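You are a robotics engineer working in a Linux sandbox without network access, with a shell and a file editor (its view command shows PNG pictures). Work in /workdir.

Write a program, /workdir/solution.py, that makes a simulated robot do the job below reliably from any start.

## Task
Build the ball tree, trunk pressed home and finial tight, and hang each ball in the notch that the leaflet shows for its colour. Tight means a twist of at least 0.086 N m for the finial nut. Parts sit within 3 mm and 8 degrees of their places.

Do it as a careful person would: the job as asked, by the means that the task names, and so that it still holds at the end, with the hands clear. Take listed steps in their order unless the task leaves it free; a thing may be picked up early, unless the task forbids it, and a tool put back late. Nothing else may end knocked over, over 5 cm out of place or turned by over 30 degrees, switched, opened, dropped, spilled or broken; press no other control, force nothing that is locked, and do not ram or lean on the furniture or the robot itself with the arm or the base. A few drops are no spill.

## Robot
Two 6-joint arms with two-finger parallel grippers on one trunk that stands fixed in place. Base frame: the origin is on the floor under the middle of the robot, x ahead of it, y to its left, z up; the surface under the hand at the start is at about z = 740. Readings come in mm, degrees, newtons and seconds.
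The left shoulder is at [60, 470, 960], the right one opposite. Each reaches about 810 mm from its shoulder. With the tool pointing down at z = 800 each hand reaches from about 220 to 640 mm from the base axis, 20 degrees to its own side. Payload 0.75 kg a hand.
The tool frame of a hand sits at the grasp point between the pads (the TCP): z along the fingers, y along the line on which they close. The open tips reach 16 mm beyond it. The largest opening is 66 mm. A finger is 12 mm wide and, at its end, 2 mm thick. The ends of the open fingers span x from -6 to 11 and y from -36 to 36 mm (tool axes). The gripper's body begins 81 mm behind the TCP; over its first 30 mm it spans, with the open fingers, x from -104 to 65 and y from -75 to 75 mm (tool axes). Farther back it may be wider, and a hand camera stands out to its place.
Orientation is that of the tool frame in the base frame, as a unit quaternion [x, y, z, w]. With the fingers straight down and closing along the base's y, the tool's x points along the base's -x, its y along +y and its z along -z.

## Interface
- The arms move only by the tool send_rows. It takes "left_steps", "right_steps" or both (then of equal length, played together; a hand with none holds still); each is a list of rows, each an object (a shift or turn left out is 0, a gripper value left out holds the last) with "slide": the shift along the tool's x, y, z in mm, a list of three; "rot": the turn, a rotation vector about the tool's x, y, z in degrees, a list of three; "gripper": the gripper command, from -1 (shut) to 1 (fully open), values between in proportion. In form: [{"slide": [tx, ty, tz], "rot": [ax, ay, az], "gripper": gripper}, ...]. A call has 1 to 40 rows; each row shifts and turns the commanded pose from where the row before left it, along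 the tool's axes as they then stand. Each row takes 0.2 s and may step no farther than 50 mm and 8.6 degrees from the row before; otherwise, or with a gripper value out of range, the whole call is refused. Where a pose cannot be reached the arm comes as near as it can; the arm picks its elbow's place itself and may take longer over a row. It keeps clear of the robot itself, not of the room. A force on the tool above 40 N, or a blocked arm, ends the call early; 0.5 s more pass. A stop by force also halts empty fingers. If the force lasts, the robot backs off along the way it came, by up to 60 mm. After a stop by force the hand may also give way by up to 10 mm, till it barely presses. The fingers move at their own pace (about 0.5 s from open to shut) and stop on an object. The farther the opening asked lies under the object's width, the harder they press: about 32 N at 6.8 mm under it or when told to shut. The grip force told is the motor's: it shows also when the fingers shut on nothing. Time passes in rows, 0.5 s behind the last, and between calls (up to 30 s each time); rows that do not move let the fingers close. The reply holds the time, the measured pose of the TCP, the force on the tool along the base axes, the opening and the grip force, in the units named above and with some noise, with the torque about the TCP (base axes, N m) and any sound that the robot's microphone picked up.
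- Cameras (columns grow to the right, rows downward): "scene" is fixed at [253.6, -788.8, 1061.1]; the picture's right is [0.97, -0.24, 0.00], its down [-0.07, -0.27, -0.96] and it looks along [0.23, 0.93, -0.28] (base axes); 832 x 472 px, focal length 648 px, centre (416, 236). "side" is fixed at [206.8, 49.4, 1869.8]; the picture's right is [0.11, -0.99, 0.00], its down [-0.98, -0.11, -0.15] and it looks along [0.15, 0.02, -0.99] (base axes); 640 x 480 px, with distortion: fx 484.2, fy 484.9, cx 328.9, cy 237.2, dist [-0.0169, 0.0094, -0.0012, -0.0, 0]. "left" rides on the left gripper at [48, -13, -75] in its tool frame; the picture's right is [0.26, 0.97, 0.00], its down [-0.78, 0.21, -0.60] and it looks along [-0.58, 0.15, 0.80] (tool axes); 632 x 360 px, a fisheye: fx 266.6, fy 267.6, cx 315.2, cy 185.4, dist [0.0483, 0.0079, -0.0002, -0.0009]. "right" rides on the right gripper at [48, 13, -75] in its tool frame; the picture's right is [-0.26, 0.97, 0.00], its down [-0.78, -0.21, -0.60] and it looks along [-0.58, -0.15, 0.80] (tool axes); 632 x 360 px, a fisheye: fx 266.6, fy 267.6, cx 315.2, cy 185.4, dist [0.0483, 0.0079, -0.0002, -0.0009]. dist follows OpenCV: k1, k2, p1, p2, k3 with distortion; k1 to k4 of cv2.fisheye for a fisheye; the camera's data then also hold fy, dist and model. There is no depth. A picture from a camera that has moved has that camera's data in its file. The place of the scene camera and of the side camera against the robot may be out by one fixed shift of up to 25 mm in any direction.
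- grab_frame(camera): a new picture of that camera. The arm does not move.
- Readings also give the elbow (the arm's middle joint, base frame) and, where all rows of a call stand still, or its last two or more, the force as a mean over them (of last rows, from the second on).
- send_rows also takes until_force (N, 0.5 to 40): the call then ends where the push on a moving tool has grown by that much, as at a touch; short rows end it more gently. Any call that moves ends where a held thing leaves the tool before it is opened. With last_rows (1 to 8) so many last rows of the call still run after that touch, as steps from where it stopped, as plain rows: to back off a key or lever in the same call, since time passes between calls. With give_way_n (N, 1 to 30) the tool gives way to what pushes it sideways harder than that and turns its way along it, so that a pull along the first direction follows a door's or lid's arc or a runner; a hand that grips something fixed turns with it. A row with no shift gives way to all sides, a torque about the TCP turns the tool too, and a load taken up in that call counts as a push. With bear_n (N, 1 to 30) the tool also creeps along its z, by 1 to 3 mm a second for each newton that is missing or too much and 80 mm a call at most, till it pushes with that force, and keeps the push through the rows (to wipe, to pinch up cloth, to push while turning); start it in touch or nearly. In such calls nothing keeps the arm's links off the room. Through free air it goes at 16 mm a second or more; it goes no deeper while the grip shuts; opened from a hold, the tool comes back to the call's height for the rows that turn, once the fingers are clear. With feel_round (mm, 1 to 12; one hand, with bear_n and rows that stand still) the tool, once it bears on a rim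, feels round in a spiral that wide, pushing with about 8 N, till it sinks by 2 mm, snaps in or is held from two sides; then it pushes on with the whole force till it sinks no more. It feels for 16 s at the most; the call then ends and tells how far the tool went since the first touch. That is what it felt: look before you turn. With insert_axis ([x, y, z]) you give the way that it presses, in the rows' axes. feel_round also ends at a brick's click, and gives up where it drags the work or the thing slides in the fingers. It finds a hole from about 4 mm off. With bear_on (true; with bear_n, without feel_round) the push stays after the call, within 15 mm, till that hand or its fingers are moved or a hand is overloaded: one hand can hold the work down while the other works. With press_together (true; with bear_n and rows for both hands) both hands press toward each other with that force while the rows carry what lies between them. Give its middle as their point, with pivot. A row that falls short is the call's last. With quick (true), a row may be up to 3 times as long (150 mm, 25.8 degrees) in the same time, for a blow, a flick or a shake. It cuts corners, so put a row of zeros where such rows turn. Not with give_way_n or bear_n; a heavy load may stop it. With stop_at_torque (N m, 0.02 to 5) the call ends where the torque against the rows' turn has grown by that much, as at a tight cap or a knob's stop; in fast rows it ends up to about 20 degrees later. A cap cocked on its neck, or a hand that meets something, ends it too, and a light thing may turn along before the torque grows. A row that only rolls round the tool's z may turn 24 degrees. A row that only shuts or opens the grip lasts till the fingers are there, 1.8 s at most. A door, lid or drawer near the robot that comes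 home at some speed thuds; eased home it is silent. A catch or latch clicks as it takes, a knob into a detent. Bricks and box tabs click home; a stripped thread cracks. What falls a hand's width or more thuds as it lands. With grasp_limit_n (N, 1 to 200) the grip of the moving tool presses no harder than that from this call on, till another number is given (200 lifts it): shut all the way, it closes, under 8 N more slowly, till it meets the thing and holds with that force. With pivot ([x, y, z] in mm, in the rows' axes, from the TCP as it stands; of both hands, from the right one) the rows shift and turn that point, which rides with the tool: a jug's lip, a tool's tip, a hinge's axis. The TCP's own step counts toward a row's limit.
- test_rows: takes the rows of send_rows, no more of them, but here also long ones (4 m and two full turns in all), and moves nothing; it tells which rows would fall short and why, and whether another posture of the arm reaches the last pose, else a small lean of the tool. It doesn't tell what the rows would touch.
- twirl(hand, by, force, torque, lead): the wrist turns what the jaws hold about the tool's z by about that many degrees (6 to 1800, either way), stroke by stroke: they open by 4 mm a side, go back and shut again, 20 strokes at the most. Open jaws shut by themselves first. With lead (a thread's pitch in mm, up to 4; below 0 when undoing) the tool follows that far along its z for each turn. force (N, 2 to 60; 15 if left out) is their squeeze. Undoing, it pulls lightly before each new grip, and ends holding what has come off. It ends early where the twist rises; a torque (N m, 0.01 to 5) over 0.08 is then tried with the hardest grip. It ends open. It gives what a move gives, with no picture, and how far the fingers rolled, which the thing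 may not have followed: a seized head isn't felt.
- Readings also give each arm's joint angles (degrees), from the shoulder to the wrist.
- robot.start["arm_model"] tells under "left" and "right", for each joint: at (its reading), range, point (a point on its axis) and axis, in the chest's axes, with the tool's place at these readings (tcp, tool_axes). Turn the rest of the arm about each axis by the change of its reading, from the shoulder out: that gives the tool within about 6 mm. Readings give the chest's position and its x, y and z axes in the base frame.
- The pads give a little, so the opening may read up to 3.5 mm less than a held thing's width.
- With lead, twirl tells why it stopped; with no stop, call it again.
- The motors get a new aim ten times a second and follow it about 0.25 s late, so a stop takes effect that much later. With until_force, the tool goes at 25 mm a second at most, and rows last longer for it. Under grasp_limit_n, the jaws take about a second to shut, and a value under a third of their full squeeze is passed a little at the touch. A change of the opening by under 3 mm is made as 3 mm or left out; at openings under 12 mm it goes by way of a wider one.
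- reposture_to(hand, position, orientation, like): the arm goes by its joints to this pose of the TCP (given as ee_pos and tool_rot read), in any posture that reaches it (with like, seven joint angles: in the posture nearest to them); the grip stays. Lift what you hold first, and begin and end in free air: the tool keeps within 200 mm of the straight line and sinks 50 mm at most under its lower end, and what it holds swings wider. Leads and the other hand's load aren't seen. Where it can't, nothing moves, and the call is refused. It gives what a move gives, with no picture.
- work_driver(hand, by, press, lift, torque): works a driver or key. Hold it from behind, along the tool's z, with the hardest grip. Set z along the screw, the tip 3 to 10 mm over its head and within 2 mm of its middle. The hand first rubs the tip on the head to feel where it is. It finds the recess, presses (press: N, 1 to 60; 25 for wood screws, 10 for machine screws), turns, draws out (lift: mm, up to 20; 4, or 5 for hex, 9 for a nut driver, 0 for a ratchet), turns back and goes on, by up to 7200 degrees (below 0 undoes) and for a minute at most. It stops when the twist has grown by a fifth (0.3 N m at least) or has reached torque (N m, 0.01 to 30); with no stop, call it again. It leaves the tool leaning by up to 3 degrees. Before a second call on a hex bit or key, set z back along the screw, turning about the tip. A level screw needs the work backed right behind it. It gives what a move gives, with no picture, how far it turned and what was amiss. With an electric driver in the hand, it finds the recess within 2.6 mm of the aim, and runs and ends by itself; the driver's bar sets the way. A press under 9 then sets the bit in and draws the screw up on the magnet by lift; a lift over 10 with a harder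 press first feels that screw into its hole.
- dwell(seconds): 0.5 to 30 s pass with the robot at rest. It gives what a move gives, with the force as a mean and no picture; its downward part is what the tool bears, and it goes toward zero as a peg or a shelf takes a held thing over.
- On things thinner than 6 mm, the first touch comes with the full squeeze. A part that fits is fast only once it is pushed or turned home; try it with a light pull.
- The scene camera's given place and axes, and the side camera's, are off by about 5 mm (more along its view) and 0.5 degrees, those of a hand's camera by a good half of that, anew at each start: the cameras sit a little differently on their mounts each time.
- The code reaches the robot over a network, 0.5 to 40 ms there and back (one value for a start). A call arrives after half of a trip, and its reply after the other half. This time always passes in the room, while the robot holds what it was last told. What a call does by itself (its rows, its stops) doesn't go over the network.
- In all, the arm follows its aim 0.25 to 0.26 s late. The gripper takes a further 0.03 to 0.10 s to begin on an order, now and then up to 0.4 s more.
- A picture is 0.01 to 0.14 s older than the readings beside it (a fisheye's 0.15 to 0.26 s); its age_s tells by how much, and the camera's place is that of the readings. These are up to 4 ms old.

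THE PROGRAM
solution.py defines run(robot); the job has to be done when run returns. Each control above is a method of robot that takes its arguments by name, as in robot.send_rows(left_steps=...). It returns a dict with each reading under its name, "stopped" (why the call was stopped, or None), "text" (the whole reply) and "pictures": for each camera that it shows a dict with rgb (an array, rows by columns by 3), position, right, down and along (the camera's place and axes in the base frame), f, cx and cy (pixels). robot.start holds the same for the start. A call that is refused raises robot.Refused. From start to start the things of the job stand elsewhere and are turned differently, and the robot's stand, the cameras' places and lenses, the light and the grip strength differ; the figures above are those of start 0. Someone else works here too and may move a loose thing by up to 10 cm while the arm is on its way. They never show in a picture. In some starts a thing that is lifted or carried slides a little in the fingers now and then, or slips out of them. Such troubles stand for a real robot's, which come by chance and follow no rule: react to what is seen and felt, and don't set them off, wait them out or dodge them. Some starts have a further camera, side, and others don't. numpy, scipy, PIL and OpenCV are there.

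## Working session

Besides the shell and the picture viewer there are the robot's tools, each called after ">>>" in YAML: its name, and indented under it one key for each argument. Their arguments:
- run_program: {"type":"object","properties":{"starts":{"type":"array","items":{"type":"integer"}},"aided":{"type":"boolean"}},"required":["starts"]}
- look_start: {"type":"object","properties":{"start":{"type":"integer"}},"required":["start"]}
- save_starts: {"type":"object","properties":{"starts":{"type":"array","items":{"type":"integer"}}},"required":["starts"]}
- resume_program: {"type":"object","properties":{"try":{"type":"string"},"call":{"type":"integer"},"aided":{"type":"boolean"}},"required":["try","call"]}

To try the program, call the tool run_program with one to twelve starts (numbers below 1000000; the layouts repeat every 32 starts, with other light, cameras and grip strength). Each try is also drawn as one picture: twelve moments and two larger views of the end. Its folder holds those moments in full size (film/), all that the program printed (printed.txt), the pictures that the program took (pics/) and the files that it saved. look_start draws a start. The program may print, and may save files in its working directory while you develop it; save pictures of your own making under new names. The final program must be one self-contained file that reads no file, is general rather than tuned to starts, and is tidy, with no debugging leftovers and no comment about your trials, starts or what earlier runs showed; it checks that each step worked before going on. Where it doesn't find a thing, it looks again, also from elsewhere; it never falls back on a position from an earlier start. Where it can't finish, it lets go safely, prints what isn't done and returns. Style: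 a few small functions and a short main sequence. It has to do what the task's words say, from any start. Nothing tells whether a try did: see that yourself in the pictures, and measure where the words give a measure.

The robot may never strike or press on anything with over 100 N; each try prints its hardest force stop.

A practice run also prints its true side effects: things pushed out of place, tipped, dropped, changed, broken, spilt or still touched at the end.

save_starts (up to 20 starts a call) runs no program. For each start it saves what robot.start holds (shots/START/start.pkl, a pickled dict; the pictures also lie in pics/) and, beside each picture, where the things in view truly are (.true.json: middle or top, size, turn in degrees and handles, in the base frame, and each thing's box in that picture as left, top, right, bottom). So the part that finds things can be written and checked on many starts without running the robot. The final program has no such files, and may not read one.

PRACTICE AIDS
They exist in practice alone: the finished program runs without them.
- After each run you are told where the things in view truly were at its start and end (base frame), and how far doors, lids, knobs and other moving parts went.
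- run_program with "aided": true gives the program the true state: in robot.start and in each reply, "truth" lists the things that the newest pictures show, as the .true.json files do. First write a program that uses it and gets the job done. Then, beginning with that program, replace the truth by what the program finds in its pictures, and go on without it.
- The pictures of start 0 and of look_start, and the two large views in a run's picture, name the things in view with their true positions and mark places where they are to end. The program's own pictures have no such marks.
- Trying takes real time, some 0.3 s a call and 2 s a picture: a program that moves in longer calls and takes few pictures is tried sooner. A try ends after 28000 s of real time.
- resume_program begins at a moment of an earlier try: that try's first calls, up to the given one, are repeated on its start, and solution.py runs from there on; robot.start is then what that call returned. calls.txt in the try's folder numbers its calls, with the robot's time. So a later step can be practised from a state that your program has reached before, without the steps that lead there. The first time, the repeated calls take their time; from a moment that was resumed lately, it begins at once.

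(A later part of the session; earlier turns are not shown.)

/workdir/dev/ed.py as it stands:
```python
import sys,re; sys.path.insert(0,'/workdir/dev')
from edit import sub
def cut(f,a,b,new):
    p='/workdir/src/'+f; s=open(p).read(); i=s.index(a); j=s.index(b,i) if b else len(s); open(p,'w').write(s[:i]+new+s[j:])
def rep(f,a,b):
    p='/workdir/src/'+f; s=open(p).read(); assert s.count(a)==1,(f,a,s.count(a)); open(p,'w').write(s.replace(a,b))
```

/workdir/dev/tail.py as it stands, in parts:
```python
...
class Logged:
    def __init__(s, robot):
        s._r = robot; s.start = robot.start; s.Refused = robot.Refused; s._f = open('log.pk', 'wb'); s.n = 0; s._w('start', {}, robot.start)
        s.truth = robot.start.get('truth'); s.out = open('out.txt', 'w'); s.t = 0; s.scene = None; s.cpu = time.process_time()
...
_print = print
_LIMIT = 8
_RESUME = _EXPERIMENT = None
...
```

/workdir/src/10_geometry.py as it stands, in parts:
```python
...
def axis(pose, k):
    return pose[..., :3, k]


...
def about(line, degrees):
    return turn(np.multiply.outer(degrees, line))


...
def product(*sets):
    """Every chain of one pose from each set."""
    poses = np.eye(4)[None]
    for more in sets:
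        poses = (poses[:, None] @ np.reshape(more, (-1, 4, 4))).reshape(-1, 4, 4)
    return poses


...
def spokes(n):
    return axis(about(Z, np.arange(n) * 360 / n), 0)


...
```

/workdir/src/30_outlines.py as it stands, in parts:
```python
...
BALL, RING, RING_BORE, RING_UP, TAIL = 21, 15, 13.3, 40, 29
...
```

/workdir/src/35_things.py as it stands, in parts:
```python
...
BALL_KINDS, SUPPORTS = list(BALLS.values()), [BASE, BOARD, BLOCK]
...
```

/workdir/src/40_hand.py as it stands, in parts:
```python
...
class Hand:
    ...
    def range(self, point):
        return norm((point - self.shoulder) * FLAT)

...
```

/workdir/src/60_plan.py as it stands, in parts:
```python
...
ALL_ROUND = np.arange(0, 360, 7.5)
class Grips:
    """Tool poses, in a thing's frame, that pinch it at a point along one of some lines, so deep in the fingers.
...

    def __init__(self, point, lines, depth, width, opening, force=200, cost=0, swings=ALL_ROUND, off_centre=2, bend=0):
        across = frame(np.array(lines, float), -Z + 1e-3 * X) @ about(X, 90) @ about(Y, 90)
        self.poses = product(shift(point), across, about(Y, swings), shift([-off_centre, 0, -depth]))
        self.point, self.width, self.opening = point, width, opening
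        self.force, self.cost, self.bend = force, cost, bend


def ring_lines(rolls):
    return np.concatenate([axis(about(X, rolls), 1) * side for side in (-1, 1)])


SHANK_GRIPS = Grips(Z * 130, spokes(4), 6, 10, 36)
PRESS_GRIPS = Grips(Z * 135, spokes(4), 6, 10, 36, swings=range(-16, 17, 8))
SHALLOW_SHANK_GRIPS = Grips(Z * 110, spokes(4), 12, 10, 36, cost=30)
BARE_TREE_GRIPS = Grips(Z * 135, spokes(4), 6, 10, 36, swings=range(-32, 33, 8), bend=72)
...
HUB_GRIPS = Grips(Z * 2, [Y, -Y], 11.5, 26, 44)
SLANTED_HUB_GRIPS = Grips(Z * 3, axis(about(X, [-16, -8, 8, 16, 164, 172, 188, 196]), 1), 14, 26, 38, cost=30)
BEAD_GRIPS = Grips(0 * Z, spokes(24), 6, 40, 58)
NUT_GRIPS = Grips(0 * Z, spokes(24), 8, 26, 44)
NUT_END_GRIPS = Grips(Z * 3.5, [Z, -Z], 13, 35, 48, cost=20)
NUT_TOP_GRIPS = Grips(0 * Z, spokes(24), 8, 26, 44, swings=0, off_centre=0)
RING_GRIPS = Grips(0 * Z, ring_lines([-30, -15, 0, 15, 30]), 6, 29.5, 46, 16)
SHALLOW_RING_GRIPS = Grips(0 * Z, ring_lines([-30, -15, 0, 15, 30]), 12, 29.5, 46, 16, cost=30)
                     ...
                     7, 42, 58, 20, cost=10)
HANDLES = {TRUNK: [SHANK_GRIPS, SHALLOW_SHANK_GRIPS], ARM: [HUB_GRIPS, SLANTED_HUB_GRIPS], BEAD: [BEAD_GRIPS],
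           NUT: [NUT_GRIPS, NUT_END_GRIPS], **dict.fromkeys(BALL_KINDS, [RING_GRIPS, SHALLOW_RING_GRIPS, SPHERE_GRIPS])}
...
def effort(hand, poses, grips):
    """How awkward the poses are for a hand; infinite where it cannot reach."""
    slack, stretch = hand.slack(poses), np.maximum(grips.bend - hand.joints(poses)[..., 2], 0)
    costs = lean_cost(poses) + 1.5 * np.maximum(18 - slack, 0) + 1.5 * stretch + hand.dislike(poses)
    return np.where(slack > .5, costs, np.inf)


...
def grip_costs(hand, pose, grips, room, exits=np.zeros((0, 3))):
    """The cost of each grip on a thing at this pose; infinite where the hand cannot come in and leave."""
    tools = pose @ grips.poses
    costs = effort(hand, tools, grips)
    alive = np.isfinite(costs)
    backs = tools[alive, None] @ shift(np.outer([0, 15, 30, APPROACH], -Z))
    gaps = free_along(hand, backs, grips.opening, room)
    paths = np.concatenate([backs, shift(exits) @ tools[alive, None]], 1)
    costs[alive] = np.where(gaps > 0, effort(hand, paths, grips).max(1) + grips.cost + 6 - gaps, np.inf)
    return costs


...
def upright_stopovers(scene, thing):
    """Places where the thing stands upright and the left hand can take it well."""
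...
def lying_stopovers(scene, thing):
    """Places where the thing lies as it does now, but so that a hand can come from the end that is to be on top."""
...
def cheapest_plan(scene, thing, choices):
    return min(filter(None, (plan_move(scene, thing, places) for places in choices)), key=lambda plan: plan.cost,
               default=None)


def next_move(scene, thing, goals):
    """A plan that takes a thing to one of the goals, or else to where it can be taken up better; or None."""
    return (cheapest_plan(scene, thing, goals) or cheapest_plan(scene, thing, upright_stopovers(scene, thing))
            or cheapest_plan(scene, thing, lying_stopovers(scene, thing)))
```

```bash
cd /workdir; cat src/80_moves.py src/90_job.py
```

```text
# ---------------------------------------------------------------- taking and putting

def take(scene, thing, hand, grips, grip):
    """Closes a hand on a thing. The fingers come in with the opening that leaves them most room."""
    way, room = grip @ shift(np.outer([APPROACH, 20, 0], -Z)), scene.room(aim=thing)
    openings = np.linspace(grips.opening, OPEN, 4)
    opening = max(openings, key=lambda wide: hand.clearance(thing.pose @ way, wide, room).min())
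    scene.go(hand, thing.pose @ way[0], opening, thing)
    if not sight([look(hand)], thing):
        raise Trouble("the %s is not where it was" % thing.kind.name)
    start, _, end = thing.pose @ way
    hand.line(start)
    if hand.creep(at(start), at(end), 9) > 5:
        raise Trouble("the fingers do not get round the %s" % thing.kind.name)
    hand.trim(at(end))
    hand.grip(0, grips.force)
    if abs(hand.width - grips.width + 1) > 4.5:
        raise Trouble("the fingers missed the %s" % thing.kind.name)
    hand.grips = grips


def hold(hand, thing):
    """Notes that a thing is between the fingers, which have drawn it to their middle."""
    thing.rest, thing.berth, hand.origin, hand.marks = thing.pose, 0, hand.pose, []
    thing.stops.append(at(thing.rest))
    thing.give_to(hand)
    thing.local = shift(-Y * placed(thing.local, hand.grips.point)) @ thing.local


def take_out(hand):
    """Takes the load up, or out of its seat."""
    path = shift(way_out(hand.load)) @ hand.pose
    hand.line(*path, step=10)
    hand.trim(at(path[-1]))
    hand.load.seat = None


def pick(scene, thing, plan):
    take(scene, thing, plan.hand, plan.grips, plan.grip)
    hold(plan.hand, thing)
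    take_out(plan.hand)
    look(plan.hand)


def lead_points(plan):
    """The points through which the lead point of a thing comes in."""
    return placed(plan.places.site(plan.site) @ shift(plan.places.entry) @ plan.turn, plan.places.lead)


def entry_pose(plan, thing):
    """The pose of the tool when the held thing is at the start of the entry."""
    return plan.places.site(plan.site) @ shift(plan.places.entry[0]) @ plan.turn @ inverse(thing.local)


PEEKS = np.array([[0, aside, -back] for aside in (12, 25, 38) for back in (0, 25)])


def peeks(scene, hand, pose, marks):
    """Views from a pose and from both sides of it, there where the marks show best past the fingers and the load."""
    hand.line(pose)
    views = [look(hand)]
    for side in (-1, 1):
        ways = pose @ shift(np.multiply.outer([.3, .6, 1], PEEKS * [1, side, 1]))
        hidden = sample(views[0].hidden, views[0].project(placed(views[0].tool @ inverse(ways[-1]), marks)), 1) > 0
        free = ((hand.slack(ways) > 1) & (hand.gaps(ways, hand.width, scene.room()) > 10)).all(0)
        if free.any():
            hand.line(pose, ways[-1, free][np.argmax((PEEKS @ [0, .005, .006] - hidden.mean(1))[free])])
            views.append(look(hand))
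    return views


def aim(scene, thing, plan):
    """Sets the pose of a place's holder right by what is seen close to the mouth."""
    holder, mouth, pose = plan.places.holder, lead_points(plan)[1], entry_pose(plan, thing)

    def near_mouth(eye):
        rows = holder.outline(eye)
        return rows[norm(placed(holder.pose, rows[:, :3]) - mouth) < 45]

    marks = near_mouth(placed(inverse(holder.pose) @ pose, at(plan.hand.lens)))[:, :3]
    views = peeks(scene, plan.hand, pose, placed(holder.pose, marks))
    if not sight(views, holder):
        scene.stale = True
        raise Trouble("the %s is not where it was" % holder.kind.name)
    spread = [1.5, 1.5, .7, .1, .1, .3 if holder.kind is ARM else 4]
    fit = Fit(views, near_mouth, holder.pose, spread, WIDE[3:], shift(mouth))
    if fit.score > .37:
        holder.root.pose = fit.pose @ inverse(holder.pose) @ holder.root.pose


def goes_in(plan, thing):
    """Takes the held thing along the entry. Tells whether it got through; if not, it has been taken back out."""
    hand, points, lead = plan.hand, lead_points(plan), placed(thing.local, plan.places.lead)
    hand.line(entry_pose(plan, thing))
    hand.trim(points[0], lead)
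    bias, thing.seat = hand.bias, (plan.places, plan.site) if plan.places.keeps else None
    for k, pace in zip(range(1, len(points)), plan.places.paces):
        if hand.creep(points[k - 1], points[k], pace, lead) > plan.places.leeway:
            for k in range(k, 0, -1):
                hand.creep(points[k], points[k - 1], 9, lead)
            thing.seat = None
            return False
    hand.ease(bias)
    return True


def hang_plumb(hand, ball):
    """Lets the held ball down into its notch, and moves it over until it is seen to hang plumb.

    The ring rolls on the bar but does not slide, so its top has to come down on the very middle of the bar.
    """
    site, ring = ball.seat[0].site(ball.seat[1]), at(ball.local)
    along, across = axis(site, 0), axis(site, 1)
    for tries_left in (4, 3, 2, 1, 0):
        to_top = RING_BORE * np.clip(axis(ball.pose, 2) @ across, -.12, .12)
        hand.trim(at(site) + 1.8 * Z - to_top * across, at(ball.local), across)
        aside = (at(ball.pose) - at(site)) @ across + to_top
        set_down(hand, ball.pose)
        fit = fit_in_notch(look(hand), ball, shift(aside * across) @ site)
        ball.pose, lean = fit.pose, axis(fit.pose, 2) @ across
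        if not tries_left or fit.score < .4 or abs(lean) < .03 and abs((ball.middle - at(site)) @ along) < 1.5:
            return back_off(hand)
        site = shift((at(ball.pose) - at(site)) @ across * across) @ site
        hand.trim(at(ball.pose), ring)
        hand.grip(0, hand.grips.force)
        ball.give_to(hand)


ASIDES = np.r_[about(Z, [0, 0, 4, -4]), shift(spokes(4)), about(Z, [7, -7]), shift(2 * spokes(8)[1::2])]


def put(scene, thing, plan):
    """Lets go of the held thing at its place, unless it has shifted so far in the fingers that the plan is void.

    If it is caught on the way in, it is tried a little aside.
    """
    hand = plan.hand
    scene.go(hand, entry_pose(plan, thing))
    for aside in ASIDES:
        if plan.places.holder:
            aim(scene, thing, plan)
        else:
            look(hand)
        slip, attempt = thing.local @ plan.grip, plan._replace(turn=aside @ plan.turn)
        if norm(at(slip)) > 8 or norm(turn_vector(slip)) > 10:
            return
        if goes_in(attempt, thing):
            if thing.seat and thing.kind in BALL_KINDS:
                return hang_plumb(hand, thing)
            return let_go(hand, plan.places.site(plan.site) @ attempt.turn)
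    raise Trouble("the %s does not go in" % thing.kind.name)


def set_down(hand, pose):
    """Leaves the load at this pose, on its seat if it has one."""
    load = hand.load
    hand.release(hand.grips.opening)
    load.pose = load.rest = pose
    load.give_to(load.seat and load.seat[0].holder)


def let_go(hand, pose):
    set_down(hand, pose)
    back_off(hand)


def back_off(hand):
    poses = hand.pose @ shift(np.outer([APPROACH, 30, 15, 0], -Z))
    hand.line(poses[np.argmax(hand.slack(poses) > -2)], step=10)


def put_back(scene, hand):
    """Lets go of the load where it was taken up."""
    above = shift(Z * LIFT) @ hand.origin
    scene.go(hand, above)
    hand.creep(at(above), at(hand.origin), 4)
    let_go(hand, hand.load.rest)


def empty_hands(scene):
    for hand in scene.hands:
        if hand.load:
            put_back(scene, hand)
    return True


def recover(scene):
    """Notes what has been dropped, and frees the hands from what they are at."""
    scene.troubled = False
    for hand in scene.hands:
        load = hand.load
        if load and hand.width < hand.grips.width - 7:
            scene.stale = not load.seat
            place = at(load.seat[0].site(load.seat[1])) if load.seat else at(load.pose) * FLAT + at(load.rest) * Z
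            let_go(hand, put_at(load.pose, place))
        elif load and load.seat:
            take_out(hand)
        elif not load and not hand.parked:
            hand.release(max(hand.width, 44))
            if hand.clearance(hand.pose, hand.width, scene.room()) < 15:
                back_off(hand)


def persist(scene, step, tries=6):
    """Repeats a step until it tells that it is done, so long as it does not meet trouble too often."""
    for hand in scene.hands:
        hand.shunned = []
    for _ in range(4 * tries):
        try:
            if scene.troubled:
                recover(scene)
            if scene.stale:
                look_again(scene)
            if step():
                return
        except Trouble as trouble:
            print("Trouble: %s." % trouble)
            scene.troubled, tries = True, tries - 1
            for hand in scene.hands:
                hand.shunned.append(hand.goal)
            if not tries:
                raise
    raise Trouble("no way to go on was found")


def seated(thing):
    return bool(thing.seat) and norm(at(thing.pose) - at(thing.seat[0].site(thing.seat[1]))) < 5


def askew(ball):
    """By how many degrees a ball hangs tilted or turned in its notch."""
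    return max(ball.tilt, abs((heading(axis(ball.local, 0)) + 90) % 180 - 90))


def move_once(scene, thing, plan):
    """Makes the next move of a plan: takes the thing up, or puts it down."""
    (put if thing.holder is plan.hand else pick)(scene, thing, plan)


def neighbours(scene, thing, gap):
    """The loose parts that come closer to a thing than the gap, as seen from above; the nearest first."""
    tree = cKDTree(thing.points * FLAT)
    gaps = {other: tree.query(other.points * FLAT)[0].min() for other in scene.loose(*PARTS) if other is not thing}
    return sorted((other for other in gaps if gaps[other] < gap), key=gaps.get)


def on_its_tail(thing):
    return thing.kind in BALL_KINDS and thing.tilt < 30 and thing.middle[2] < TABLE + TAIL + 5


def easily_toppled(scene, thing):
    """The balls that stand so close to a thing that taking it up would knock them over."""
    return [] if thing.holder or on_its_tail(thing) else filter(on_its_tail, neighbours(scene, thing, 4))


def move_aside(scene, others):
    """Moves the first of these things that can be moved. Tells whether there was one."""
    for other in others:
        if next_move(scene, other, []):
            examine(scene, other)
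            while plan := next_move(scene, other, []):
                move_once(scene, other, plan)
                if other.holder not in scene.hands:
                    return True
            raise Trouble("the %s is in the way" % other.kind.name)
    return False


def move_tree(scene):
    """Moves the tree if there is a much better place for it."""
    base = scene.base

    def step():
        if not base.holder:
            examine(scene, base)
        places = stations(scene)
        if not base.holder:
            now = station_costs(scene, base.middle[None], heading(axis(base.pose, 0))[None])
            if now < places.costs.min() + 25:
                return True
        plan = plan_move(scene, base, places)
        if not plan:
            raise Trouble("there is no place for the tree")
        move_once(scene, base, plan)
        return not base.holder and (examine(scene, base) or True)

    persist(scene, step)


def make_room(scene, thing):
    """Moves what keeps the hands from a thing: its neighbours if that will do, or else the tree."""
    near, cleared = neighbours(scene, thing, 150), copy.copy(scene)
    cleared.things = [other for other in scene.things if other not in near]
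    if next_move(cleared, thing, []) and move_aside(scene, near):
        return
    distance = norm((thing.middle - scene.base.middle) * FLAT)
    if not thing.holder and distance < 330 and len(scene.base.parts) in CARRYING_GRIPS:
        thing.berth = distance + 70
        move_tree(scene)
    raise Trouble("the hands cannot get at the %s" % thing.kind.name)


def work_on(scene, thing, goals, done):
    """Moves a thing toward one of the goals, by way of stopovers if need be, until a close look shows it done."""
    def step():
        if thing.holder not in scene.hands:
            empty_hands(scene)
            examine(scene, thing)
            if done():
                return True
            if move_aside(scene, easily_toppled(scene, thing)):
                return False
        if plan := next_move(scene, thing, goals):
            move_once(scene, thing, plan)
        elif thing.holder in scene.hands:
            put_back(scene, thing.holder)
        else:
            make_room(scene, thing)

    persist(scene, step)


def make_ready(scene, thing, goal):
    """Sees to it that a thing lies so that one move takes it to its goal."""
    work_on(scene, thing, [goal], lambda: plan_move(scene, thing, goal))


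def bring(scene, thing, *goals):
    """Takes a thing to one of the goals. A ball that hangs askew is hung anew, but not endlessly."""
    limits = iter([6.5, 7, 8] if thing.kind in BALL_KINDS else [])
    work_on(scene, thing, goals,
            lambda: seated(thing) and thing.seat[0] in goals and askew(thing) < next(limits, np.inf))
    if thing.kind not in BALL_KINDS:
        yaw = heading(axis(thing.local, 0)) if thing.kind is ARM else 90 * round(heading(axis(thing.local, 0)) / 90)
        thing.local = thing.seat[0].sites[0] @ about(Z, yaw)


# ---------------------------------------------------------------- the job

def take_in_place(scene, thing, grips):
    """Closes the left hand on a part of the tree, which stays where it is."""
    hand = scene.hands[0]
    examine(scene, scene.base)
    costs = grip_costs(hand, thing.pose, grips, scene.room(aim=thing))
    if not np.isfinite(costs).any():
        raise Trouble("the hand cannot get at the %s" % thing.kind.name)
    take(scene, thing, hand, grips, grips.poses[costs.argmin()])
    return hand


def press_home(scene):
    """Presses the trunk plumb into its socket until it is heard to snap in, and a little more."""
    hand = take_in_place(scene, scene.base, PRESS_GRIPS)
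    start, bias, home = at(hand.pose), hand.bias, 0
    for _ in range(40):
        if home < 3 and hand.force[2] < 33:
            hand.nudge(start * FLAT + (at(hand.pose) - 5) * Z)
            home += any(each.snapped for each in scene.hands)
    hand.ease(bias)
    hand.release(PRESS_GRIPS.opening)
    back_off(hand)
    if not home:
        raise Trouble("the trunk does not snap home")
    return True


def is_tight(twists):
    """Whether the last twists exceed the friction by more than is asked for, with a margin for their noise."""
    return len(twists) > 12 and any(np.mean(twists[-count:]) > np.median(twists) + rise
                                    for count, rise in ((2, .135), (3, .12), (4, .105)))


def screw_stroke(hand, twists):
    """Turns the gripped nut on as far as the wrist goes, and notes the twists. Tells whether it is tight."""
    while hand.q[5] < JOINT_HIGH[5] - 25:
        hand.send([shift(-Z * 16 / 360) @ hand.command @ about(Z, 16)], learn=False)
        twists.append(-hand.twist)
        if is_tight(twists):
            return True
    return False


def tighten(scene, nut, twists):
    """Screws the finial down stroke by stroke, with a slight push, until it is tight."""
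    hand = take_in_place(scene, nut, NUT_TOP_GRIPS)
    for _ in range(14):
        hand.grip(NUT_TOP_GRIPS.opening)
        hand.send([hand.command @ about(Z, (-150 - hand.q[5]) * k / 2) for k in (1, 2)], learn=False)
        hand.trim(placed(nut.pose, Z * 8))
        hand.grip(0)
        if abs(hand.width - NUT_TOP_GRIPS.width + 1) > 4.5:
            raise Trouble("the fingers missed the finial")
        hand.send([shift(-Z * 3) @ hand.command], learn=False)
        tight = screw_stroke(hand, twists)
        nut.local = put_at(nut.local, Z * max(NUT_LOOSE - len(twists) * 16 / 360, NUT_TIGHT))
        if tight:
            hand.grip(NUT_TOP_GRIPS.opening)
            back_off(hand)
            return True
    raise Trouble("the finial does not get tight")


def fetch_far_balls(scene):
    """Brings in the balls that only the left hand can reach, and only with its arm low where the tree will stand."""
    left, right = scene.hands
    for ball in scene.loose(*BALL_KINDS):
        if left.range(ball.middle) > 640 and right.range(ball.middle) > 700:
            with contextlib.suppress(Trouble):
                persist(scene, lambda: empty_hands(scene) and (move_aside(scene, [ball]) or True), 2)


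def build_tree(scene):
    """Builds the tree as the leaflet shows. Returns its lower and its upper arm."""
    base, quarters = scene.base, np.arange(0, 360, 90)
    persist(scene, lambda: examine(scene, base) or True)
    bring(scene, scene.trunk, socket(base))
    persist(scene, lambda: press_home(scene))
    move_tree(scene)
    lower = scene.loose(ARM)[0]
    bring(scene, lower, on_trunk(base, LOWER_ARM, HUB_HIGH / 2, about(Z, quarters[::2]), HUB_GRIPS))
    bring(scene, scene.loose(BEAD)[0], on_trunk(base, LOWER_BEAD, BEAD_HIGH / 2, about(Z, quarters), BEAD_GRIPS))
    upper = scene.loose(ARM)[0]
    bring(scene, upper, on_trunk(base, UPPER_ARM, HUB_HIGH / 2, about(Z, quarters[1::2]), HUB_GRIPS))
    move_tree(scene)
    nut = scene.loose(NUT)[0]
    make_ready(scene, nut, on_stud(base))
    bring(scene, scene.loose(BEAD)[0], on_trunk(base, UPPER_BEAD, BEAD_HIGH / 2, about(Z, quarters), BEAD_GRIPS))
    bring(scene, nut, on_stud(base))
    persist(scene, partial(tighten, scene, nut, []))
    move_tree(scene)
    return lower, upper


def open_notches(scene, halves):
    """The innermost empty notch on each half of an arm, with the kind of ball that belongs there."""
    taken = [thing.seat[0] for thing in scene.things if thing.seat]
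    empty = [[(kind, place) for kind, place in half if place not in taken] for half in halves]
    return [half[0] for half in empty if half]


def look_over(scene):
    """Looks over the finished tree, and examines any ball that does not show."""
    views = close_views(scene, placed(scene.base.pose, Z * LOWER_BEAD))
    for ball in scene.base.family:
        if ball.kind in BALL_KINDS and colour_share(views, ball.kind, ball.middle) < .25:
            examine(scene, ball)
    return True


def hang_balls(scene, lower, upper):
    """Hangs the balls as the leaflet shows. One that gives too much trouble is tried again after the others."""
    halves = [[(BALLS[inner], notch(arm, side, INNER)), (BALLS[outer], notch(arm, side, OUTER))]
              for arm, inner, outer in ((lower, "red", "cream"), (upper, "blue", "yellow")) for side in (0, 180)]
    failures = collections.Counter()
    while free := open_notches(scene, halves):
        ball = min(scene.loose(*dict(free)), key=lambda ball: (failures[ball], BALL_KINDS.index(ball.kind)))
        if failures[ball] > 1:
            raise Trouble("the %s could not be hung" % ball.kind.name)
        try:
            bring(scene, ball, *[place for kind, place in free if kind is ball.kind])
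        except Trouble:
            failures[ball] += 1
            persist(scene, lambda: empty_hands(scene))
            move_tree(scene)
        if not open_notches(scene, halves):
            persist(scene, lambda: look_over(scene))


def stand_down(scene):
    """Lets go of all things and takes the hands out of the way."""
    scene.stale = False
    with contextlib.suppress(Trouble):
        persist(scene, lambda: empty_hands(scene), 2)
    for hand in scene.hands:
        with contextlib.suppress(Trouble):
            if hand.load:
                let_go(hand, hand.load.pose)
            hand.park(scene.room())


def survey(robot):
    """Finds all things on the table, if need be from other sides."""
    hands = [Hand(robot, side) for side in SHOULDER]
    for _ in range(3):
        try:
            return Scene(hands)
        except Trouble as trouble:
            print("Trouble: %s." % trouble)


def run(robot):
    scene = survey(robot)
    if not scene:
        return print("Nothing is done: not all parts were found.")
    try:
        fetch_far_balls(scene)
        hang_balls(scene, *build_tree(scene))
        print("The tree is built and all balls hang.")
    except Trouble as trouble:
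        rest = [part.kind.name for part in scene.things if part.kind not in SUPPORTS and part.root is not scene.base]
        print("Not done: %s. Not on the tree: %s." % (trouble, ", ".join(rest) or "nothing"))
    finally:
        stand_down(scene)
```

```bash
cd /workdir; cat src/70_look.py src/55_scene.py; cat dev/dry3.py
```

```text
# ---------------------------------------------------------------- keeping track of things

WIDE = (14, 10, 7, 5, 3, 2, 2)
SLIDES = product(shift(np.outer([0, 2.5, 5, 8, -2.5], Z)), about(Y, [0, 4, -4]))
SLIPS = product(shift([0 * X, 6 * X, -6 * X, 6 * Z, 12 * Z]), about(Y, range(-60, 61, 12)))


def fit_moved(view, load, pivot, best, changes, margin):
    """The best fit so far, or that of the load moved by one of the changes if it is better by the margin."""
    fits = [Fit([view], load.outline, start, [3, .7, 3, 2, 6, 1], WIDE[1:], pivot)
            for start in pivot @ changes @ inverse(pivot) @ load.pose]
    return max([best] + [fit for fit in fits if fit.score > best.score + margin and fit.good.sum() > best.good.sum()],
               key=lambda fit: fit.score)


def refit_load(view, hand):
    """Finds how the load sits in the fingers. So long as its earlier edges are in place, it has not slid or turned."""
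    load = hand.load
    pivot = put_at(hand.pose, placed(load.pose, hand.grips.point))
    best = Fit([view], load.outline, load.pose, [2, .7, 2, .7, 1, .7], WIDE[2:], pivot)
    if not len(hand.marks) or Fit([view], lambda _: hand.marks, hand.pose, [.35] * 6, (2,)).match < .55:
        best = fit_moved(view, load, pivot, best, SLIDES, .06)
        if best.score < load.mark and hand.grips is not SPHERE_GRIPS:
            best = fit_moved(view, load, pivot, best, SLIPS, .15)
        elif best.score < .18:
            middle = sphere_centre([view], load.kind.colour, load.middle)
            best = locate_ball([view], load.kind.posed(middle, product(about(X, [0, 180]), BALL_POSTURES)))
    if best.score > load.mark - .1:
        load.pose = best.pose
    if best.score > load.mark:
        hand.marks = moved(best.rows[best.good > .5], load.local)


def look(hand):
    """A view in which the hand's load, if any, has been found and masked."""
    view = hand.look()
    if hand.load:
        if hand.width < hand.grips.width - 7:
            raise Trouble("the %s slipped out of the fingers" % hand.load.kind.name)
        refit_load(view, hand)
        for member in hand.load.family:
            draw_hull(view.hidden, view.project(member.points))
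    return view


def swing_arms(views, tree):
    """Finds how the arms are turned within their play on the trunk, which is taken to be midway between them."""
    arms, swings, yaws = [part for part in tree.parts if part.kind is ARM], np.array([0, 3, -3, 6, -6, 9, -9]), []
    for arm in arms:
        starts = arm.pose @ about(Z, swings)
        fits = [Fit(views, arm.own_outline, start, [.7, .7, .7, .3, .3, 2], WIDE[1:]) for start in starts]
        best = fits[np.argmax([fit.good.sum() for fit in fits] - abs(swings))]
        yaws.append(heading(axis(inverse(tree.pose) @ best.pose, 0)))
    midway = np.mean([(yaw + 45) % 90 - 45 for yaw in yaws] or 0)
    tree.pose = tree.pose @ about(Z, midway)
    for arm, yaw in zip(arms, yaws):
        square = 90 * round((yaw - midway) / 90)
        arm.local = put_at(about(Z, np.clip(yaw - midway, square - 5, square + 5)), at(arm.local))


def sight(views, thing, swing=False):
    """Corrects the pose of a thing, and of what it is part of. Tells whether it is where it should be.

    The swing of the tree's arms needs views from several sides: an arm seen end on does not show it.
    """
    root = thing.root
    if root.kind in SUPPORTS:
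        root.level()
    spread = [3, 3, 2, .6, .6, 2] if root.kind in SUPPORTS else [3, 3, 1.5, 2, 2, 5]
    before, root.pose = root.pose, Fit(views, root.outline, root.pose, spread, WIDE).pose
    if swing:
        swing_arms(views, root)
    if all(Fit(views, member.own_outline, member.pose, [.5] * 6, (3, 2)).match < member.kind.mark - .1
           for member in root.family if member is root or member.kind in (TRUNK, ARM)):
        root.pose = before
        return False
    return True


def find_again(views, support, allowed):
    """Finds a support that may have been shifted within the allowed cells, or turned. Tells whether it did."""
    support.level()
    place, yaw, _ = search(support.kind, views, allowed)
    place = at(locate(support.kind, views, place, yaw).pose)
    swings = np.arange(-90, 90, 6)
    starts = np.r_[[support.pose], put_at(about(Z, swings) @ support.pose, place)]
    fits = [Fit(views, support.outline, start, [3, 3, 2, .3, .3, 3], WIDE[1:6]) for start in starts]
    best = fits[np.argmax([fit.score for fit in fits] - np.r_[0, .03 + abs(swings) / 2000])]
    before, support.pose = support.pose, best.pose
    if sight(views, support, swing=True):
        return True
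    support.pose = before
    return False


def close_views(scene, point):
    """Two views of a point from different sides."""
    left, right = scene.hands
    hand, views = left if left.range(point) < max(640, right.range(point)) else right, []
    for _ in range(2):
        scene.go(hand, hand.viewpoint(point, scene.room(), views), OPEN)
        views.append(look(hand))
    return views


def believed(views, thing, fit):
    if thing.kind in BALL_KINDS:
        return colour_share(views, thing.kind, placed(fit.pose, thing.kind.middle)) > .25
    return fit.score > thing.mark


def fit_on_entry(views, thing):
    """The best fit of a thing at its seat or anywhere on its way in."""
    places, site = thing.seat
    offsets = np.r_[places.entry[1:], [0 * Z]]
    offsets = np.concatenate([np.linspace(a, b, int(norm(b - a) / 5) + 2) for a, b in zip(offsets, offsets[1:])])
    points = placed(places.site(site), offsets * X + 2 * Z if thing.kind in BALL_KINDS else offsets)
    if thing.kind in BALL_KINDS:
        shares = colour_share(views, thing.kind, points + thing.kind.middle)
        points = points[shares >= .7 * shares.max()]
        return locate_ball(views, product(put_at(places.site(site), points), about(Z, [-15, 0, 15])))
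    fits = [Fit(views, thing.outline, start, [1, 1, 2, 2, 2, 4], WIDE[3:]) for start in put_at(thing.pose, points)]
    return max(fits, key=lambda fit: fit.score - .002 * norm(at(fit.pose) - at(places.site(site))))


def fit_in_notch(view, ball, site):
    """The best fit of a ball whose ring has just been let down on this site, or a little aside."""
    top, yaw = site @ shift(Z * RING_BORE), heading(axis(inverse(site) @ ball.pose, 0))
    starts = product(top, shift(np.outer(np.linspace(-2.1, 2.1, 7), Y)), about(X, [0, 3, -3, 6, -6]), about(Z, yaw))
    fits = [Fit([view], ball_outline, start @ shift(-Z * RING_BORE), [1.5, .05, 1, 5, 1, 4], WIDE[2:], top)
            for start in starts]
    return fits[np.argmax([fit.score for fit in fits] - .03 * norm(at(starts) - at(top)))]


def refit(scene, views, thing, radius=110):
    """Finds a thing on its seat, or else where it was; a round one also within the radius. Tells whether it did."""
    if thing.seat:
        fit = fit_on_entry(views, thing)
    elif thing.kind.colour == "wood":
        along = axis(thing.pose, 2 if thing.kind is TRUNK else 0)
        fit = locate(thing.kind, views, thing.middle, heading(along) if thing.kind in (ARM, TRUNK) else 0)
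    else:
        others = [other for other in scene.things if other is not thing and other.kind is thing.kind]
        fit = locate(thing.kind, views, search(thing.kind, views, around(thing.middle, radius), others)[0])
    if not believed(views, thing, fit):
        return False
    thing.pose = thing.rest = fit.pose
    return True


def examine(scene, thing):
    """Finds the exact pose of a thing that is not held, and of the balls next to it."""
    point = placed(thing.pose, (thing.bulk.min(0) + thing.bulk.max(0)) / 2)
    views, root = close_views(scene, point), thing.root
    if root.kind in SUPPORTS and not find_again(views, root, around(root.middle, 130)):
        scene.stale = True
        raise Trouble("the %s is not where it was" % root.kind.name)
    if thing.kind not in SUPPORTS and not refit(scene, views, thing):
        thing.give_to(None)
        thing.seat, scene.stale = None, True
        raise Trouble("the %s is not where it was" % thing.kind.name)
    for ball in scene.loose(*BALL_KINDS):
        if (ball is not thing and norm(ball.middle - point) < 130 and min(shows(view, ball) for view in views) > .7
                and colour_share(views, ball.kind, ball.middle) < .4):
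            refit(scene, views, ball)


def look_again(scene):
    """Surveys the table anew, since something has moved."""
    views = []
    for hand in sorted(scene.hands, key=lambda hand: hand.parked):
        scene.make_way_for(hand)
        room = Room([scene.walls, brick([200, -700, 850], [800, 900, 850], 15)],
                    [thing.points for thing in scene.things if not thing.root.holder])
        views += survey_views(hand, room, look)
    known = []
    for support in scene.loose(*SUPPORTS):
        place = search(support.kind, views, scene.top & around(support.middle, 200), known)[0]
        find_again(best_views(views, place), support, around(place, 20))
        known += support.family
    loose = scene.loose(TRUNK, *PARTS)
    known += [thing for thing in loose if refit(scene, best_views(views, thing.middle), thing, 10)]
    for thing in loose:
        if thing not in known:
            place, yaw, likeness = search(thing.kind, views, scene.top, known)
            if likeness > .25:
                thing.pose = thing.rest = locate(thing.kind, best_views(views, place), place, yaw).pose
                known.append(thing)
    scene.stale = False


# ---------------------------------------------------------------- what is known of the table

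# Views from above all things: x and y of the point looked at; turn from the bearing, lean and roll of the tool.
SURVEY = {"left": [(300, 620, -20, -10, 0), (560, 620, -10, 10, 0), (640, 400, 0, 20, 0), (430, 430, 60, 0, 30),
                   (280, 330, 0, -15, 0), (460, 250, -70, 25, 0), (460, 200, 0, 20, -70), (640, 150, 0, 25, 0),
                   (460, 150, -60, 0, -30), (440, 100, 50, 25, 0), (440, 100, 0, 20, 70), (300, 80, 0, -5, 0),
                   (420, -60, 0, 15, 0)],
          "right": [(280, -300, 0, -15, 0), (560, -300, 0, 10, 0), (420, -200, 60, 0, 30), (400, -150, 70, 25, 0),
                    (400, -100, 0, 20, 70), (600, -80, 0, 25, 0), (400, -80, -60, 0, -30), (400, -50, -50, 25, 0),
                    (400, -50, 0, 20, -70), (280, -60, 0, -5, 0), (440, 100, 0, 20, 0)]}
UNSEEN = [brick([200, -700, 955], [800, 900, 955], 15), brick([200, 750, 955], [800, 750, 1400], 15)]
PARTS = [ARM, ARM, BEAD, BEAD] + 2 * BALL_KINDS + [NUT]


def survey_views(hand, room, look):
    """Takes views of all the table that a hand can see, from other sides than last time, and parks it."""
    views, twist = [], next(hand.twists)
    for x, y, swing, lean, roll in SURVEY[hand.side]:
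        target = np.array([x, y, TABLE])
        orientation = downward(hand.bearing(target) + swing + twist, lean, roll)
        poses = hand.facing(target, orientation, np.arange(300, 500, 15.0))
        poses = poses[(hand.slack(poses) > 6) & (hand.gaps(poses, OPEN, room) > 20)]
        if len(poses):
            hand.travel(poses[0], room)
            views.append(look(hand))
    hand.park(room)
    return views


class Scene:
    """The hands and the things. The first views from above also calibrate the hands."""

    def __init__(self, hands):
        self.hands, self.things, self.stale, self.troubled = hands, [], False, False
        self.top = (GRID[..., 0] < 740) & (abs(GRID[..., 1] - 180) < 560)
        views = self.first_views()
        self.base, self.board = self.add(BASE, views), self.add(BOARD, views)
        calibrate([sighting for view in views for thing in self.things for sighting in self.glimpse(view, thing)])
        for view in views:
            view.place()
        self.block = self.add(BLOCK, views)
        self.trunk = Thing(TRUNK, self.block.pose)
        self.trunk.give_to(self.block)
        self.trunk.seat = socket(self.block), 0
        self.things.append(self.trunk)
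        self.top, self.walls = table_top(views, self.things)
        for kind in PARTS:
            self.add(kind, views)
        fits = [(view, thing, Fit([view], thing.own_outline, thing.pose, [3, 3, 1, .5, .5, 2], (6, 4, 2, 2)))
                for view in views for thing in self.things if thing is not self.trunk and shows(view, thing) > .7]
        calibrate([sighting for sighting in fits if sighting[2].score > .72])

    def first_views(self):
        views, room = [], Room(UNSEEN)
        for hand in self.hands:
            hand.track(np.linspace(hand.q, hand.raised(hand.q, 1000), 5))
            hand.park(room)
        for hand in self.hands:
            own = survey_views(hand, room, Hand.look)
            learn_table_tones(hand, own)
            views += own
        return views

    def add(self, kind, views):
        place, yaw, likeness = search(kind, views, self.top, self.things)
        if likeness < .25:
            raise Trouble("no %s is to be seen" % kind.name)
        self.things.append(Thing(kind, locate(kind, best_views(views, place), place, yaw).pose))
        return self.things[-1]

    @staticmethod
    def glimpse(view, thing):
        """A sighting of a thing in a view whose place is only roughly known, or none."""
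        if shows(view, thing) < .6:
            return []
        place, yaw, _ = search(thing.kind, [view], around(thing.middle, 70))
        fit = locate(thing.kind, [view], place, yaw)
        fit = Fit([view], thing.kind.shape, fit.pose, [9, 9, 9, 3, 3, 3])
        period = 90 if thing.kind is BASE else 180
        laps = np.round(heading(axis(inverse(thing.pose) @ fit.pose, 0)) / period)
        fit = Fit([view], thing.kind.shape, fit.pose @ about(Z, -laps * period), [3, 3, 3, 1, 1, 1], (3, 2))
        return [(view, thing, fit)] if fit.score > .7 and fit.seen > .6 else []

    @property
    def bare(self):
        """Whether the tree has no arms yet."""
        return len(self.base.parts) < 2

    def loose(self, *kinds):
        """The things of these kinds that are on the table, from the one nearest to the tree."""
        return sorted((thing for thing in self.things if thing.kind in kinds and not thing.holder),
                      key=lambda thing: norm(thing.middle - self.base.middle))

    def room(self, without=(), floor=TABLE, aim=None):
        """The obstacles. Those that are large, on the tree or aimed at are known exactly."""
        things = [thing for thing in self.things if thing not in without and not thing.root.holder]
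        exact = [thing for thing in things
                 if thing is aim or thing.kind in SUPPORTS or thing.holder and thing.kind not in BALL_KINDS]
        return Room([self.walls] + [thing.points for thing in things if thing not in exact],
                    [thing.points for thing in exact], floor)

    def make_way_for(self, hand):
        for other in self.hands:
            if other is not hand and not other.parked:
                other.park(self.room())

    def go(self, hand, pose, opening=None, aim=None):
        self.make_way_for(hand)
        hand.travel(pose, self.room(aim=aim), opening)
"""kinematic dry run: the whole job with an ideal robot and no perception"""
import sys; sys.path.insert(0,'/workdir/dev')
from dry import *
import dry,lib
G=vars(lib); LOG=[]; PL=[]
PIC=START['pictures']['left']
def track(h,path,opening=None):
    s=np.minimum(path-JOINT_LOW,JOINT_HIGH-path).min()
    if s<-3.1: LOG.append('LIMIT%.0f'%s)
    h.q=path[-1].copy(); h.width=h.width if opening is None else opening
def nudge(h,goal,point=0*Z): h.q=h.joints(shift(goal-placed(h.pose,point))@h.pose)
def grip(h,opening,force=200): h.width=opening or h.want
def hlook(h):
    v=View(PIC,h); v.hidden=np.zeros((360,632),np.float32); return v
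Hand.track,Hand.nudge,Hand.grip,Hand.look=track,nudge,grip,hlook; Hand.ease=lambda h,b:None
_take=take
def take2(sc,t,h,g,grip): h.want=g.width; _take(sc,t,h,g,grip)
def refit2(sc,views,t,radius=0):
    if t.seat and t.kind in BALL_KINDS: t.pose=t.seat[0].site(t.seat[1])
    elif t.kind in BALL_KINDS and t.tilt<30: t.pose=t.kind.posed(t.middle,about(Z,heading(axis(t.pose,0))))
    t.rest=t.pose; return True
def press(sc):
    h=take_in_place(sc,sc.base,PRESS_GRIPS); h.release(36); back_off(h); return True
def tight(sc,nut,tw):
    h=take_in_place(sc,nut,NUT_TOP_GRIPS); h.release(44); back_off(h); return True
_pick=pick
def pick2(sc,t,p):
    k='' if p.places.keeps and p.places.holder is not sc.block else 'H' if p.places.holder else 'T'
    a,b=lean(t.pose@p.grip),lean(p.places.site(p.site)@p.turn@p.grip)
    if t.kind is BASE: k+='q%d'%min(p.hand.joints(t.pose@p.grip)[2],p.hand.joints(p.places.site(p.site)@p.turn@p.grip)[2])
    if p.places.holder and p.places.holder.kind is ARM and p.places.costs[0,np.argmin(norm((p.places.turns-p.turn).reshape(-1,16)))]>12: k+='~%d/%d'%((heading(axis(p.turn,0))+90)%180-90,abs(np.degrees(np.arcsin(p.turn[1,2]))))
    if k or max(a,b)>61 or V: LOG.append('%s%s%d>%d%s'%(t.kind.name[:2],p.hand.side[0].upper(),a,b,k))
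    _pick(sc,t,p)
_judge=Hand.judge; N=[0]
def judge(h,*a): N[0]+=1; w=_judge(h,*a); N.append(w); return w
Hand.judge=judge; _travel=Hand.travel
def travel(h,*a,**k):
    N[:]=[0]; _travel(h,*a,**k); b=min(N[1:],key=lambda w:w.worst+.1*w.total)
    if b.worst>3 or N[0]>60: LOG.append('way%.0f/%d'%(b.worst,N[0]))
Hand.travel=travel
def aim2(sc,t,p):
    if len(peeks(sc,p.hand,entry_pose(p,t),lead_points(p)[1:2]))<3: LOG.append('peek')
G.update(take=take2,refit_load=lambda v,h:None,sight=lambda v,t:True,find_again=lambda *a:True,refit=refit2,press_home=press,tighten=tight,pick=pick2,aim=aim2,
         colour_share=lambda *a:1,print=lambda s:LOG.append('<%s>'%s[9:]),look_again=lambda sc:setattr(sc,'stale',False))
class _F:
    n=0
    def __init__(s,v,b,site): _F.n+=1; s.score=1; s.pose=site@about(X,3*(_F.n%2))@about(Z,heading(axis(inverse(site)@b.pose,0)))
G.update(fit_in_notch=_F)
_mr=make_room
def mr(sc,t): LOG.append('ROOM'); _mr(sc,t)
G.update(make_room=mr)
V='V' in sys.argv
for s in eval(sys.argv[1]):
    sc=fake(s,int(os.environ.get('SEED',0))); sc.trunk.seat=socket(sc.block),0; sc.stale=sc.troubled=False; LOG.clear(); t0=time.time()
    for t in sc.things:
        if not t.holder: t.pose=t.rest=shift(X*float(os.environ.get('DX',0)))@t.pose
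    for h in sc.hands: h.park(sc.room()); h.force=0*Z
    try: fetch_far_balls(sc); LOG.append("|"); hang_balls(sc,*build_tree(sc)); stand_down(sc)
    except Trouble as e: LOG.append('FAILED %s'%e); PL.append(plot(sc,None))
    print(s,' '.join(LOG),'%.0fs'%(time.time()-t0),flush=True)
if PL: mont(PL[:6],2,scale=.6,rgb=False)
```

```bash
cd /workdir; cp -r src old/src_042b; cat > /tmp/e.py <<'EOF'
import sys; sys.path.insert(0,'/workdir/dev')
from ed import *
rep('60_plan.py','''        self.point, self.width, self.opening = point, width, opening
        self.force, self.cost, self.bend = force, cost, bend
''','''        self.costs = np.repeat(np.broadcast_to(costs, len(across)), len(self.poses) // len(across))
        self.point, self.width, self.opening, self.force, self.bend = point, width, opening, force, bend
''')
rep('60_plan.py','''    def __init__(self, point, lines, depth, width, opening, force=200, cost=0, swings=ALL_ROUND, off_centre=2, bend=0):''',
'''    def __init__(self, point, lines, depth, width, opening, force=200, costs=0, swings=ALL_ROUND, off_centre=2, bend=0):''')
cut('60_plan.py','def ring_lines(rolls):','SHANK_GRIPS = Grips(Z * 130','''# The more a grip slants, the more it tends to tip a ball over.
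RING_LINES = np.concatenate([axis(about(X, [-30, -15, 0, 15, 30]), 1) * side for side in (-1, 1)])
RING_SLANTS = np.tile([40, 8, 0, 8, 40], 2)
SPHERE_LINES = axis(product(about(Z, range(0, 360, 15)), about(Y, range(-60, 61, 20))), 0)
SPHERE_SLANTS = np.tile([30, 5, 0, 0, 0, 5, 30], 24)

''')
rep('60_plan.py','spokes(4), 12, 10, 36, cost=30)','spokes(4), 12, 10, 36, costs=30)')
rep('60_plan.py','14, 26, 38, cost=30)','14, 26, 38, costs=30)')
rep('60_plan.py','13, 35, 48, cost=20)','13, 35, 48, costs=20)')
cut('60_plan.py','RING_GRIPS = Grips(0 * Z, ring_lines','HANDLES = {','''RING_GRIPS = Grips(0 * Z, RING_LINES, 6, 29.5, 46, 16, RING_SLANTS)
SHALLOW_RING_GRIPS = Grips(0 * Z, RING_LINES, 12, 29.5, 46, 16, 30 + RING_SLANTS)
SPHERE_GRIPS = Grips(-Z * RING_UP, SPHERE_LINES, 7, 42, 58, 20, 10 + SPHERE_SLANTS)
''')
rep('60_plan.py','effort(hand, paths, grips).max(1) + grips.cost + 6 - gaps','effort(hand, paths, grips).max(1) + grips.costs[alive] + 6 - gaps')
cut('60_plan.py','def next_move(scene, thing, goals):',None,'''def next_move(scene, thing, goals):
    """A plan that takes a thing to one of the goals, or else to where it can be taken up better; or None.

    A ball that has not been moved about yet goes by an easy stopover rather than by an awkward way to its goal.
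    """
    direct = cheapest_plan(scene, thing, goals)
    if direct and (direct.cost < 130 or thing.kind not in BALL_KINDS or len(thing.stops) > 1):
        return direct
    stopover = cheapest_plan(scene, thing, upright_stopovers(scene, thing))
    if direct:
        return stopover if stopover and stopover.cost < direct.cost - 30 else direct
    return stopover or cheapest_plan(scene, thing, lying_stopovers(scene, thing))
''')
EOF
python3 /tmp/e.py; grep -n "ring_lines\|\.cost\b" src/*.py dev/tail.py dev/dry*.py | cut -c1-150; sed -i 's/^_LIMIT = 8/_LIMIT = 20/' dev/tail.py; dev/mk.sh; awk 'length>120' src/*.py; nproc; free -g | head -2; head -20 dev/lib.py
```

```text
src/60_plan.py:158:    return min(filter(None, plans), key=lambda plan: plan.cost, default=None)
src/60_plan.py:293:    return min(filter(None, (plan_move(scene, thing, places) for places in choices)), key=lambda plan: plan.cost,
src/60_plan.py:303:    if direct and (direct.cost < 130 or thing.kind not in BALL_KINDS or len(thing.stops) > 1):
src/60_plan.py:307:        return stopover if stopover and stopover.cost < direct.cost - 30 else direct
dev/tail.py:68:    return '%s %s %s cost%.0f lean%.0f>%.0f to %s %s' % (t.kind.name, p.hand.side, _name(p.grips), p.cost, _lean(t.pose @ p.grip), _lea
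2335 solution.py
2
               total        used        free      shared  buff/cache   available
Mem:               3           0           1           0           2           3
import glob,pickle,time,sys,os,json
for _f in sorted(glob.glob('/workdir/src/*.py')): exec(compile(open(_f).read(),_f,'exec'))
from mont import mont
np.set_printoptions(suppress=True,precision=1,linewidth=200)
class Logged:
    def __init__(s,robot):
        s._r=robot; s.start=robot.start; s.Refused=robot.Refused; s._f=open('log.pk','wb'); s.n=0; s._w('start',{},robot.start); s.truth=robot.start.get('truth'); s.out=open('out.txt','w'); s.t=0
    def _w(s,name,k,r):
        r=dict(r); r['pictures']={c:dict(p,rgb=cv2.imencode('.png',p['rgb'])[1]) for c,p in r['pictures'].items()}
        pickle.dump((name,k,r),s._f); s._f.flush()
    def note(s,**k): pickle.dump(('note',k,{}),s._f)
    def say(s,*a): print('[%d]'%s.n,*a,file=s.out,flush=True)
    def __getattr__(s,name):
        def call(**k):
            r=getattr(s._r,name)(**k); s.n+=1; s._w(name,k,r); s.truth=r.get('truth') or s.truth; s.t=r.get('time',s.t)
            if r.get('stopped'): s.say('STOP',r['stopped'])
            return r
        return call
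def rundir(n): return glob.glob('/workdir/runs/%03d_*'%n)[0] if isinstance(n,int) else '/workdir/runs/%03d_start%d'%n
def loadlog(n):
```

```bash
cd /workdir; (timeout 560 python3 dev/dry3.py "[3,0,4,5,9,13,23]" > /tmp/d1.txt 2>&1 &) ; timeout 560 python3 dev/dry3.py "[30,1,2,22,27,28,29]" > /tmp/d2.txt 2>&1; sleep 15; cat /tmp/d1.txt /tmp/d2.txt
```

```text
3 | baL32>32Tq68 baL32>32Tq65 fiL0>0T fiL37>44T baL0>0Tq78 blR0>0T blR0>0T crR33>50~0/19 yeR0>0T 64s
0 blL37>37T yeL54>54T | baL8>8Tq74 baL16>16Tq76 fiL0>0T fiL45>36T baL0>0Tq77 reR14>14T reR38>46H crL19>19T crL41>55H crR61>48H yeR37>37T 75s
4 | baL0>0Tq79 baL0>0Tq83 fiL30>51T fiL22>37T blR7>7H crR38>38T crR38>46H 42s
5 | baL0>0Tq92 baL0>0Tq75 fiL37>44T baL0>0Tq75 way-0/65 blR39>63H crR0>0H yeR38>46H 43s
9 | baL16>16Tq74 baL8>8Tq80 fiL30>51T fiL0>15T reR30>30H reL16>19~0/0 way-2/65 crR0>0H reR39>38H blR33>52~0/29 yeR0>0T 81s
13 | baL0>0Tq92 baL0>0Tq88 fiL0>0T fiL37>44T ROOM blR16>16H reR34>34T reR42>53H reR0>0H way2/68 blL40>17~0/10 peek crR2>2T crR42>53H 88s
23 | baL16>16Tq72 baL8>8Tq74 fiL0>0T fiL37>44T fiL4>15T reR0>0T blR42>55T blR30>30T blR42>55T crR2>2T crR49>46H 80s
30 | baL0>0Tq80 baL0>0Tq82 fiL30>51T fiL0>15T reR37>37H way1/65 blR0>0H blL16>26~0/10 crR14>14H 53s
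1 crL30>30T blR37>37H | baL16>16Tq72 arL8>8T baL8>8Tq77 fiL10>10T fiL37>44T fiL7>15T reR22>22H reR0>0H blL0>20~0/19 way4/139 yeR39>38H yeR49>46H 93s
2 yeL26>26H | baL0>0Tq88 baL0>0Tq84 ROOM reL0>0H fiL30>30T fiL37>44T baL0>0Tq107 reR0>0H blL15>15H blL2>2T blL49>48H crR0>0H crR7>7H 129s
22 | baL0>0Tq97 arL8>8T baL0>0Tq93 fiL23>23T fiL45>36T fiL4>15T reR0>0H yeR0>0H 63s
27 | baL24>24Tq75 baL0>0Tq75 fiL0>0T fiL45>36T fiL0>15T fiL0>0T blR0>0H blL16>26~0/10 yeR29>29T yeL42>62H 69s
28 | baL0>0Tq96 baL0>0Tq91 fiL30>51T fiL0>15T blR15>15T blR0>0H 52s
29 yeL35>35T | baL0>0Tq79 baL0>0Tq84 fiL0>0T fiL30>51T fiL0>15T way0/62 reR30>30H blR0>0H crR0>0H crR0>0H 85s
```

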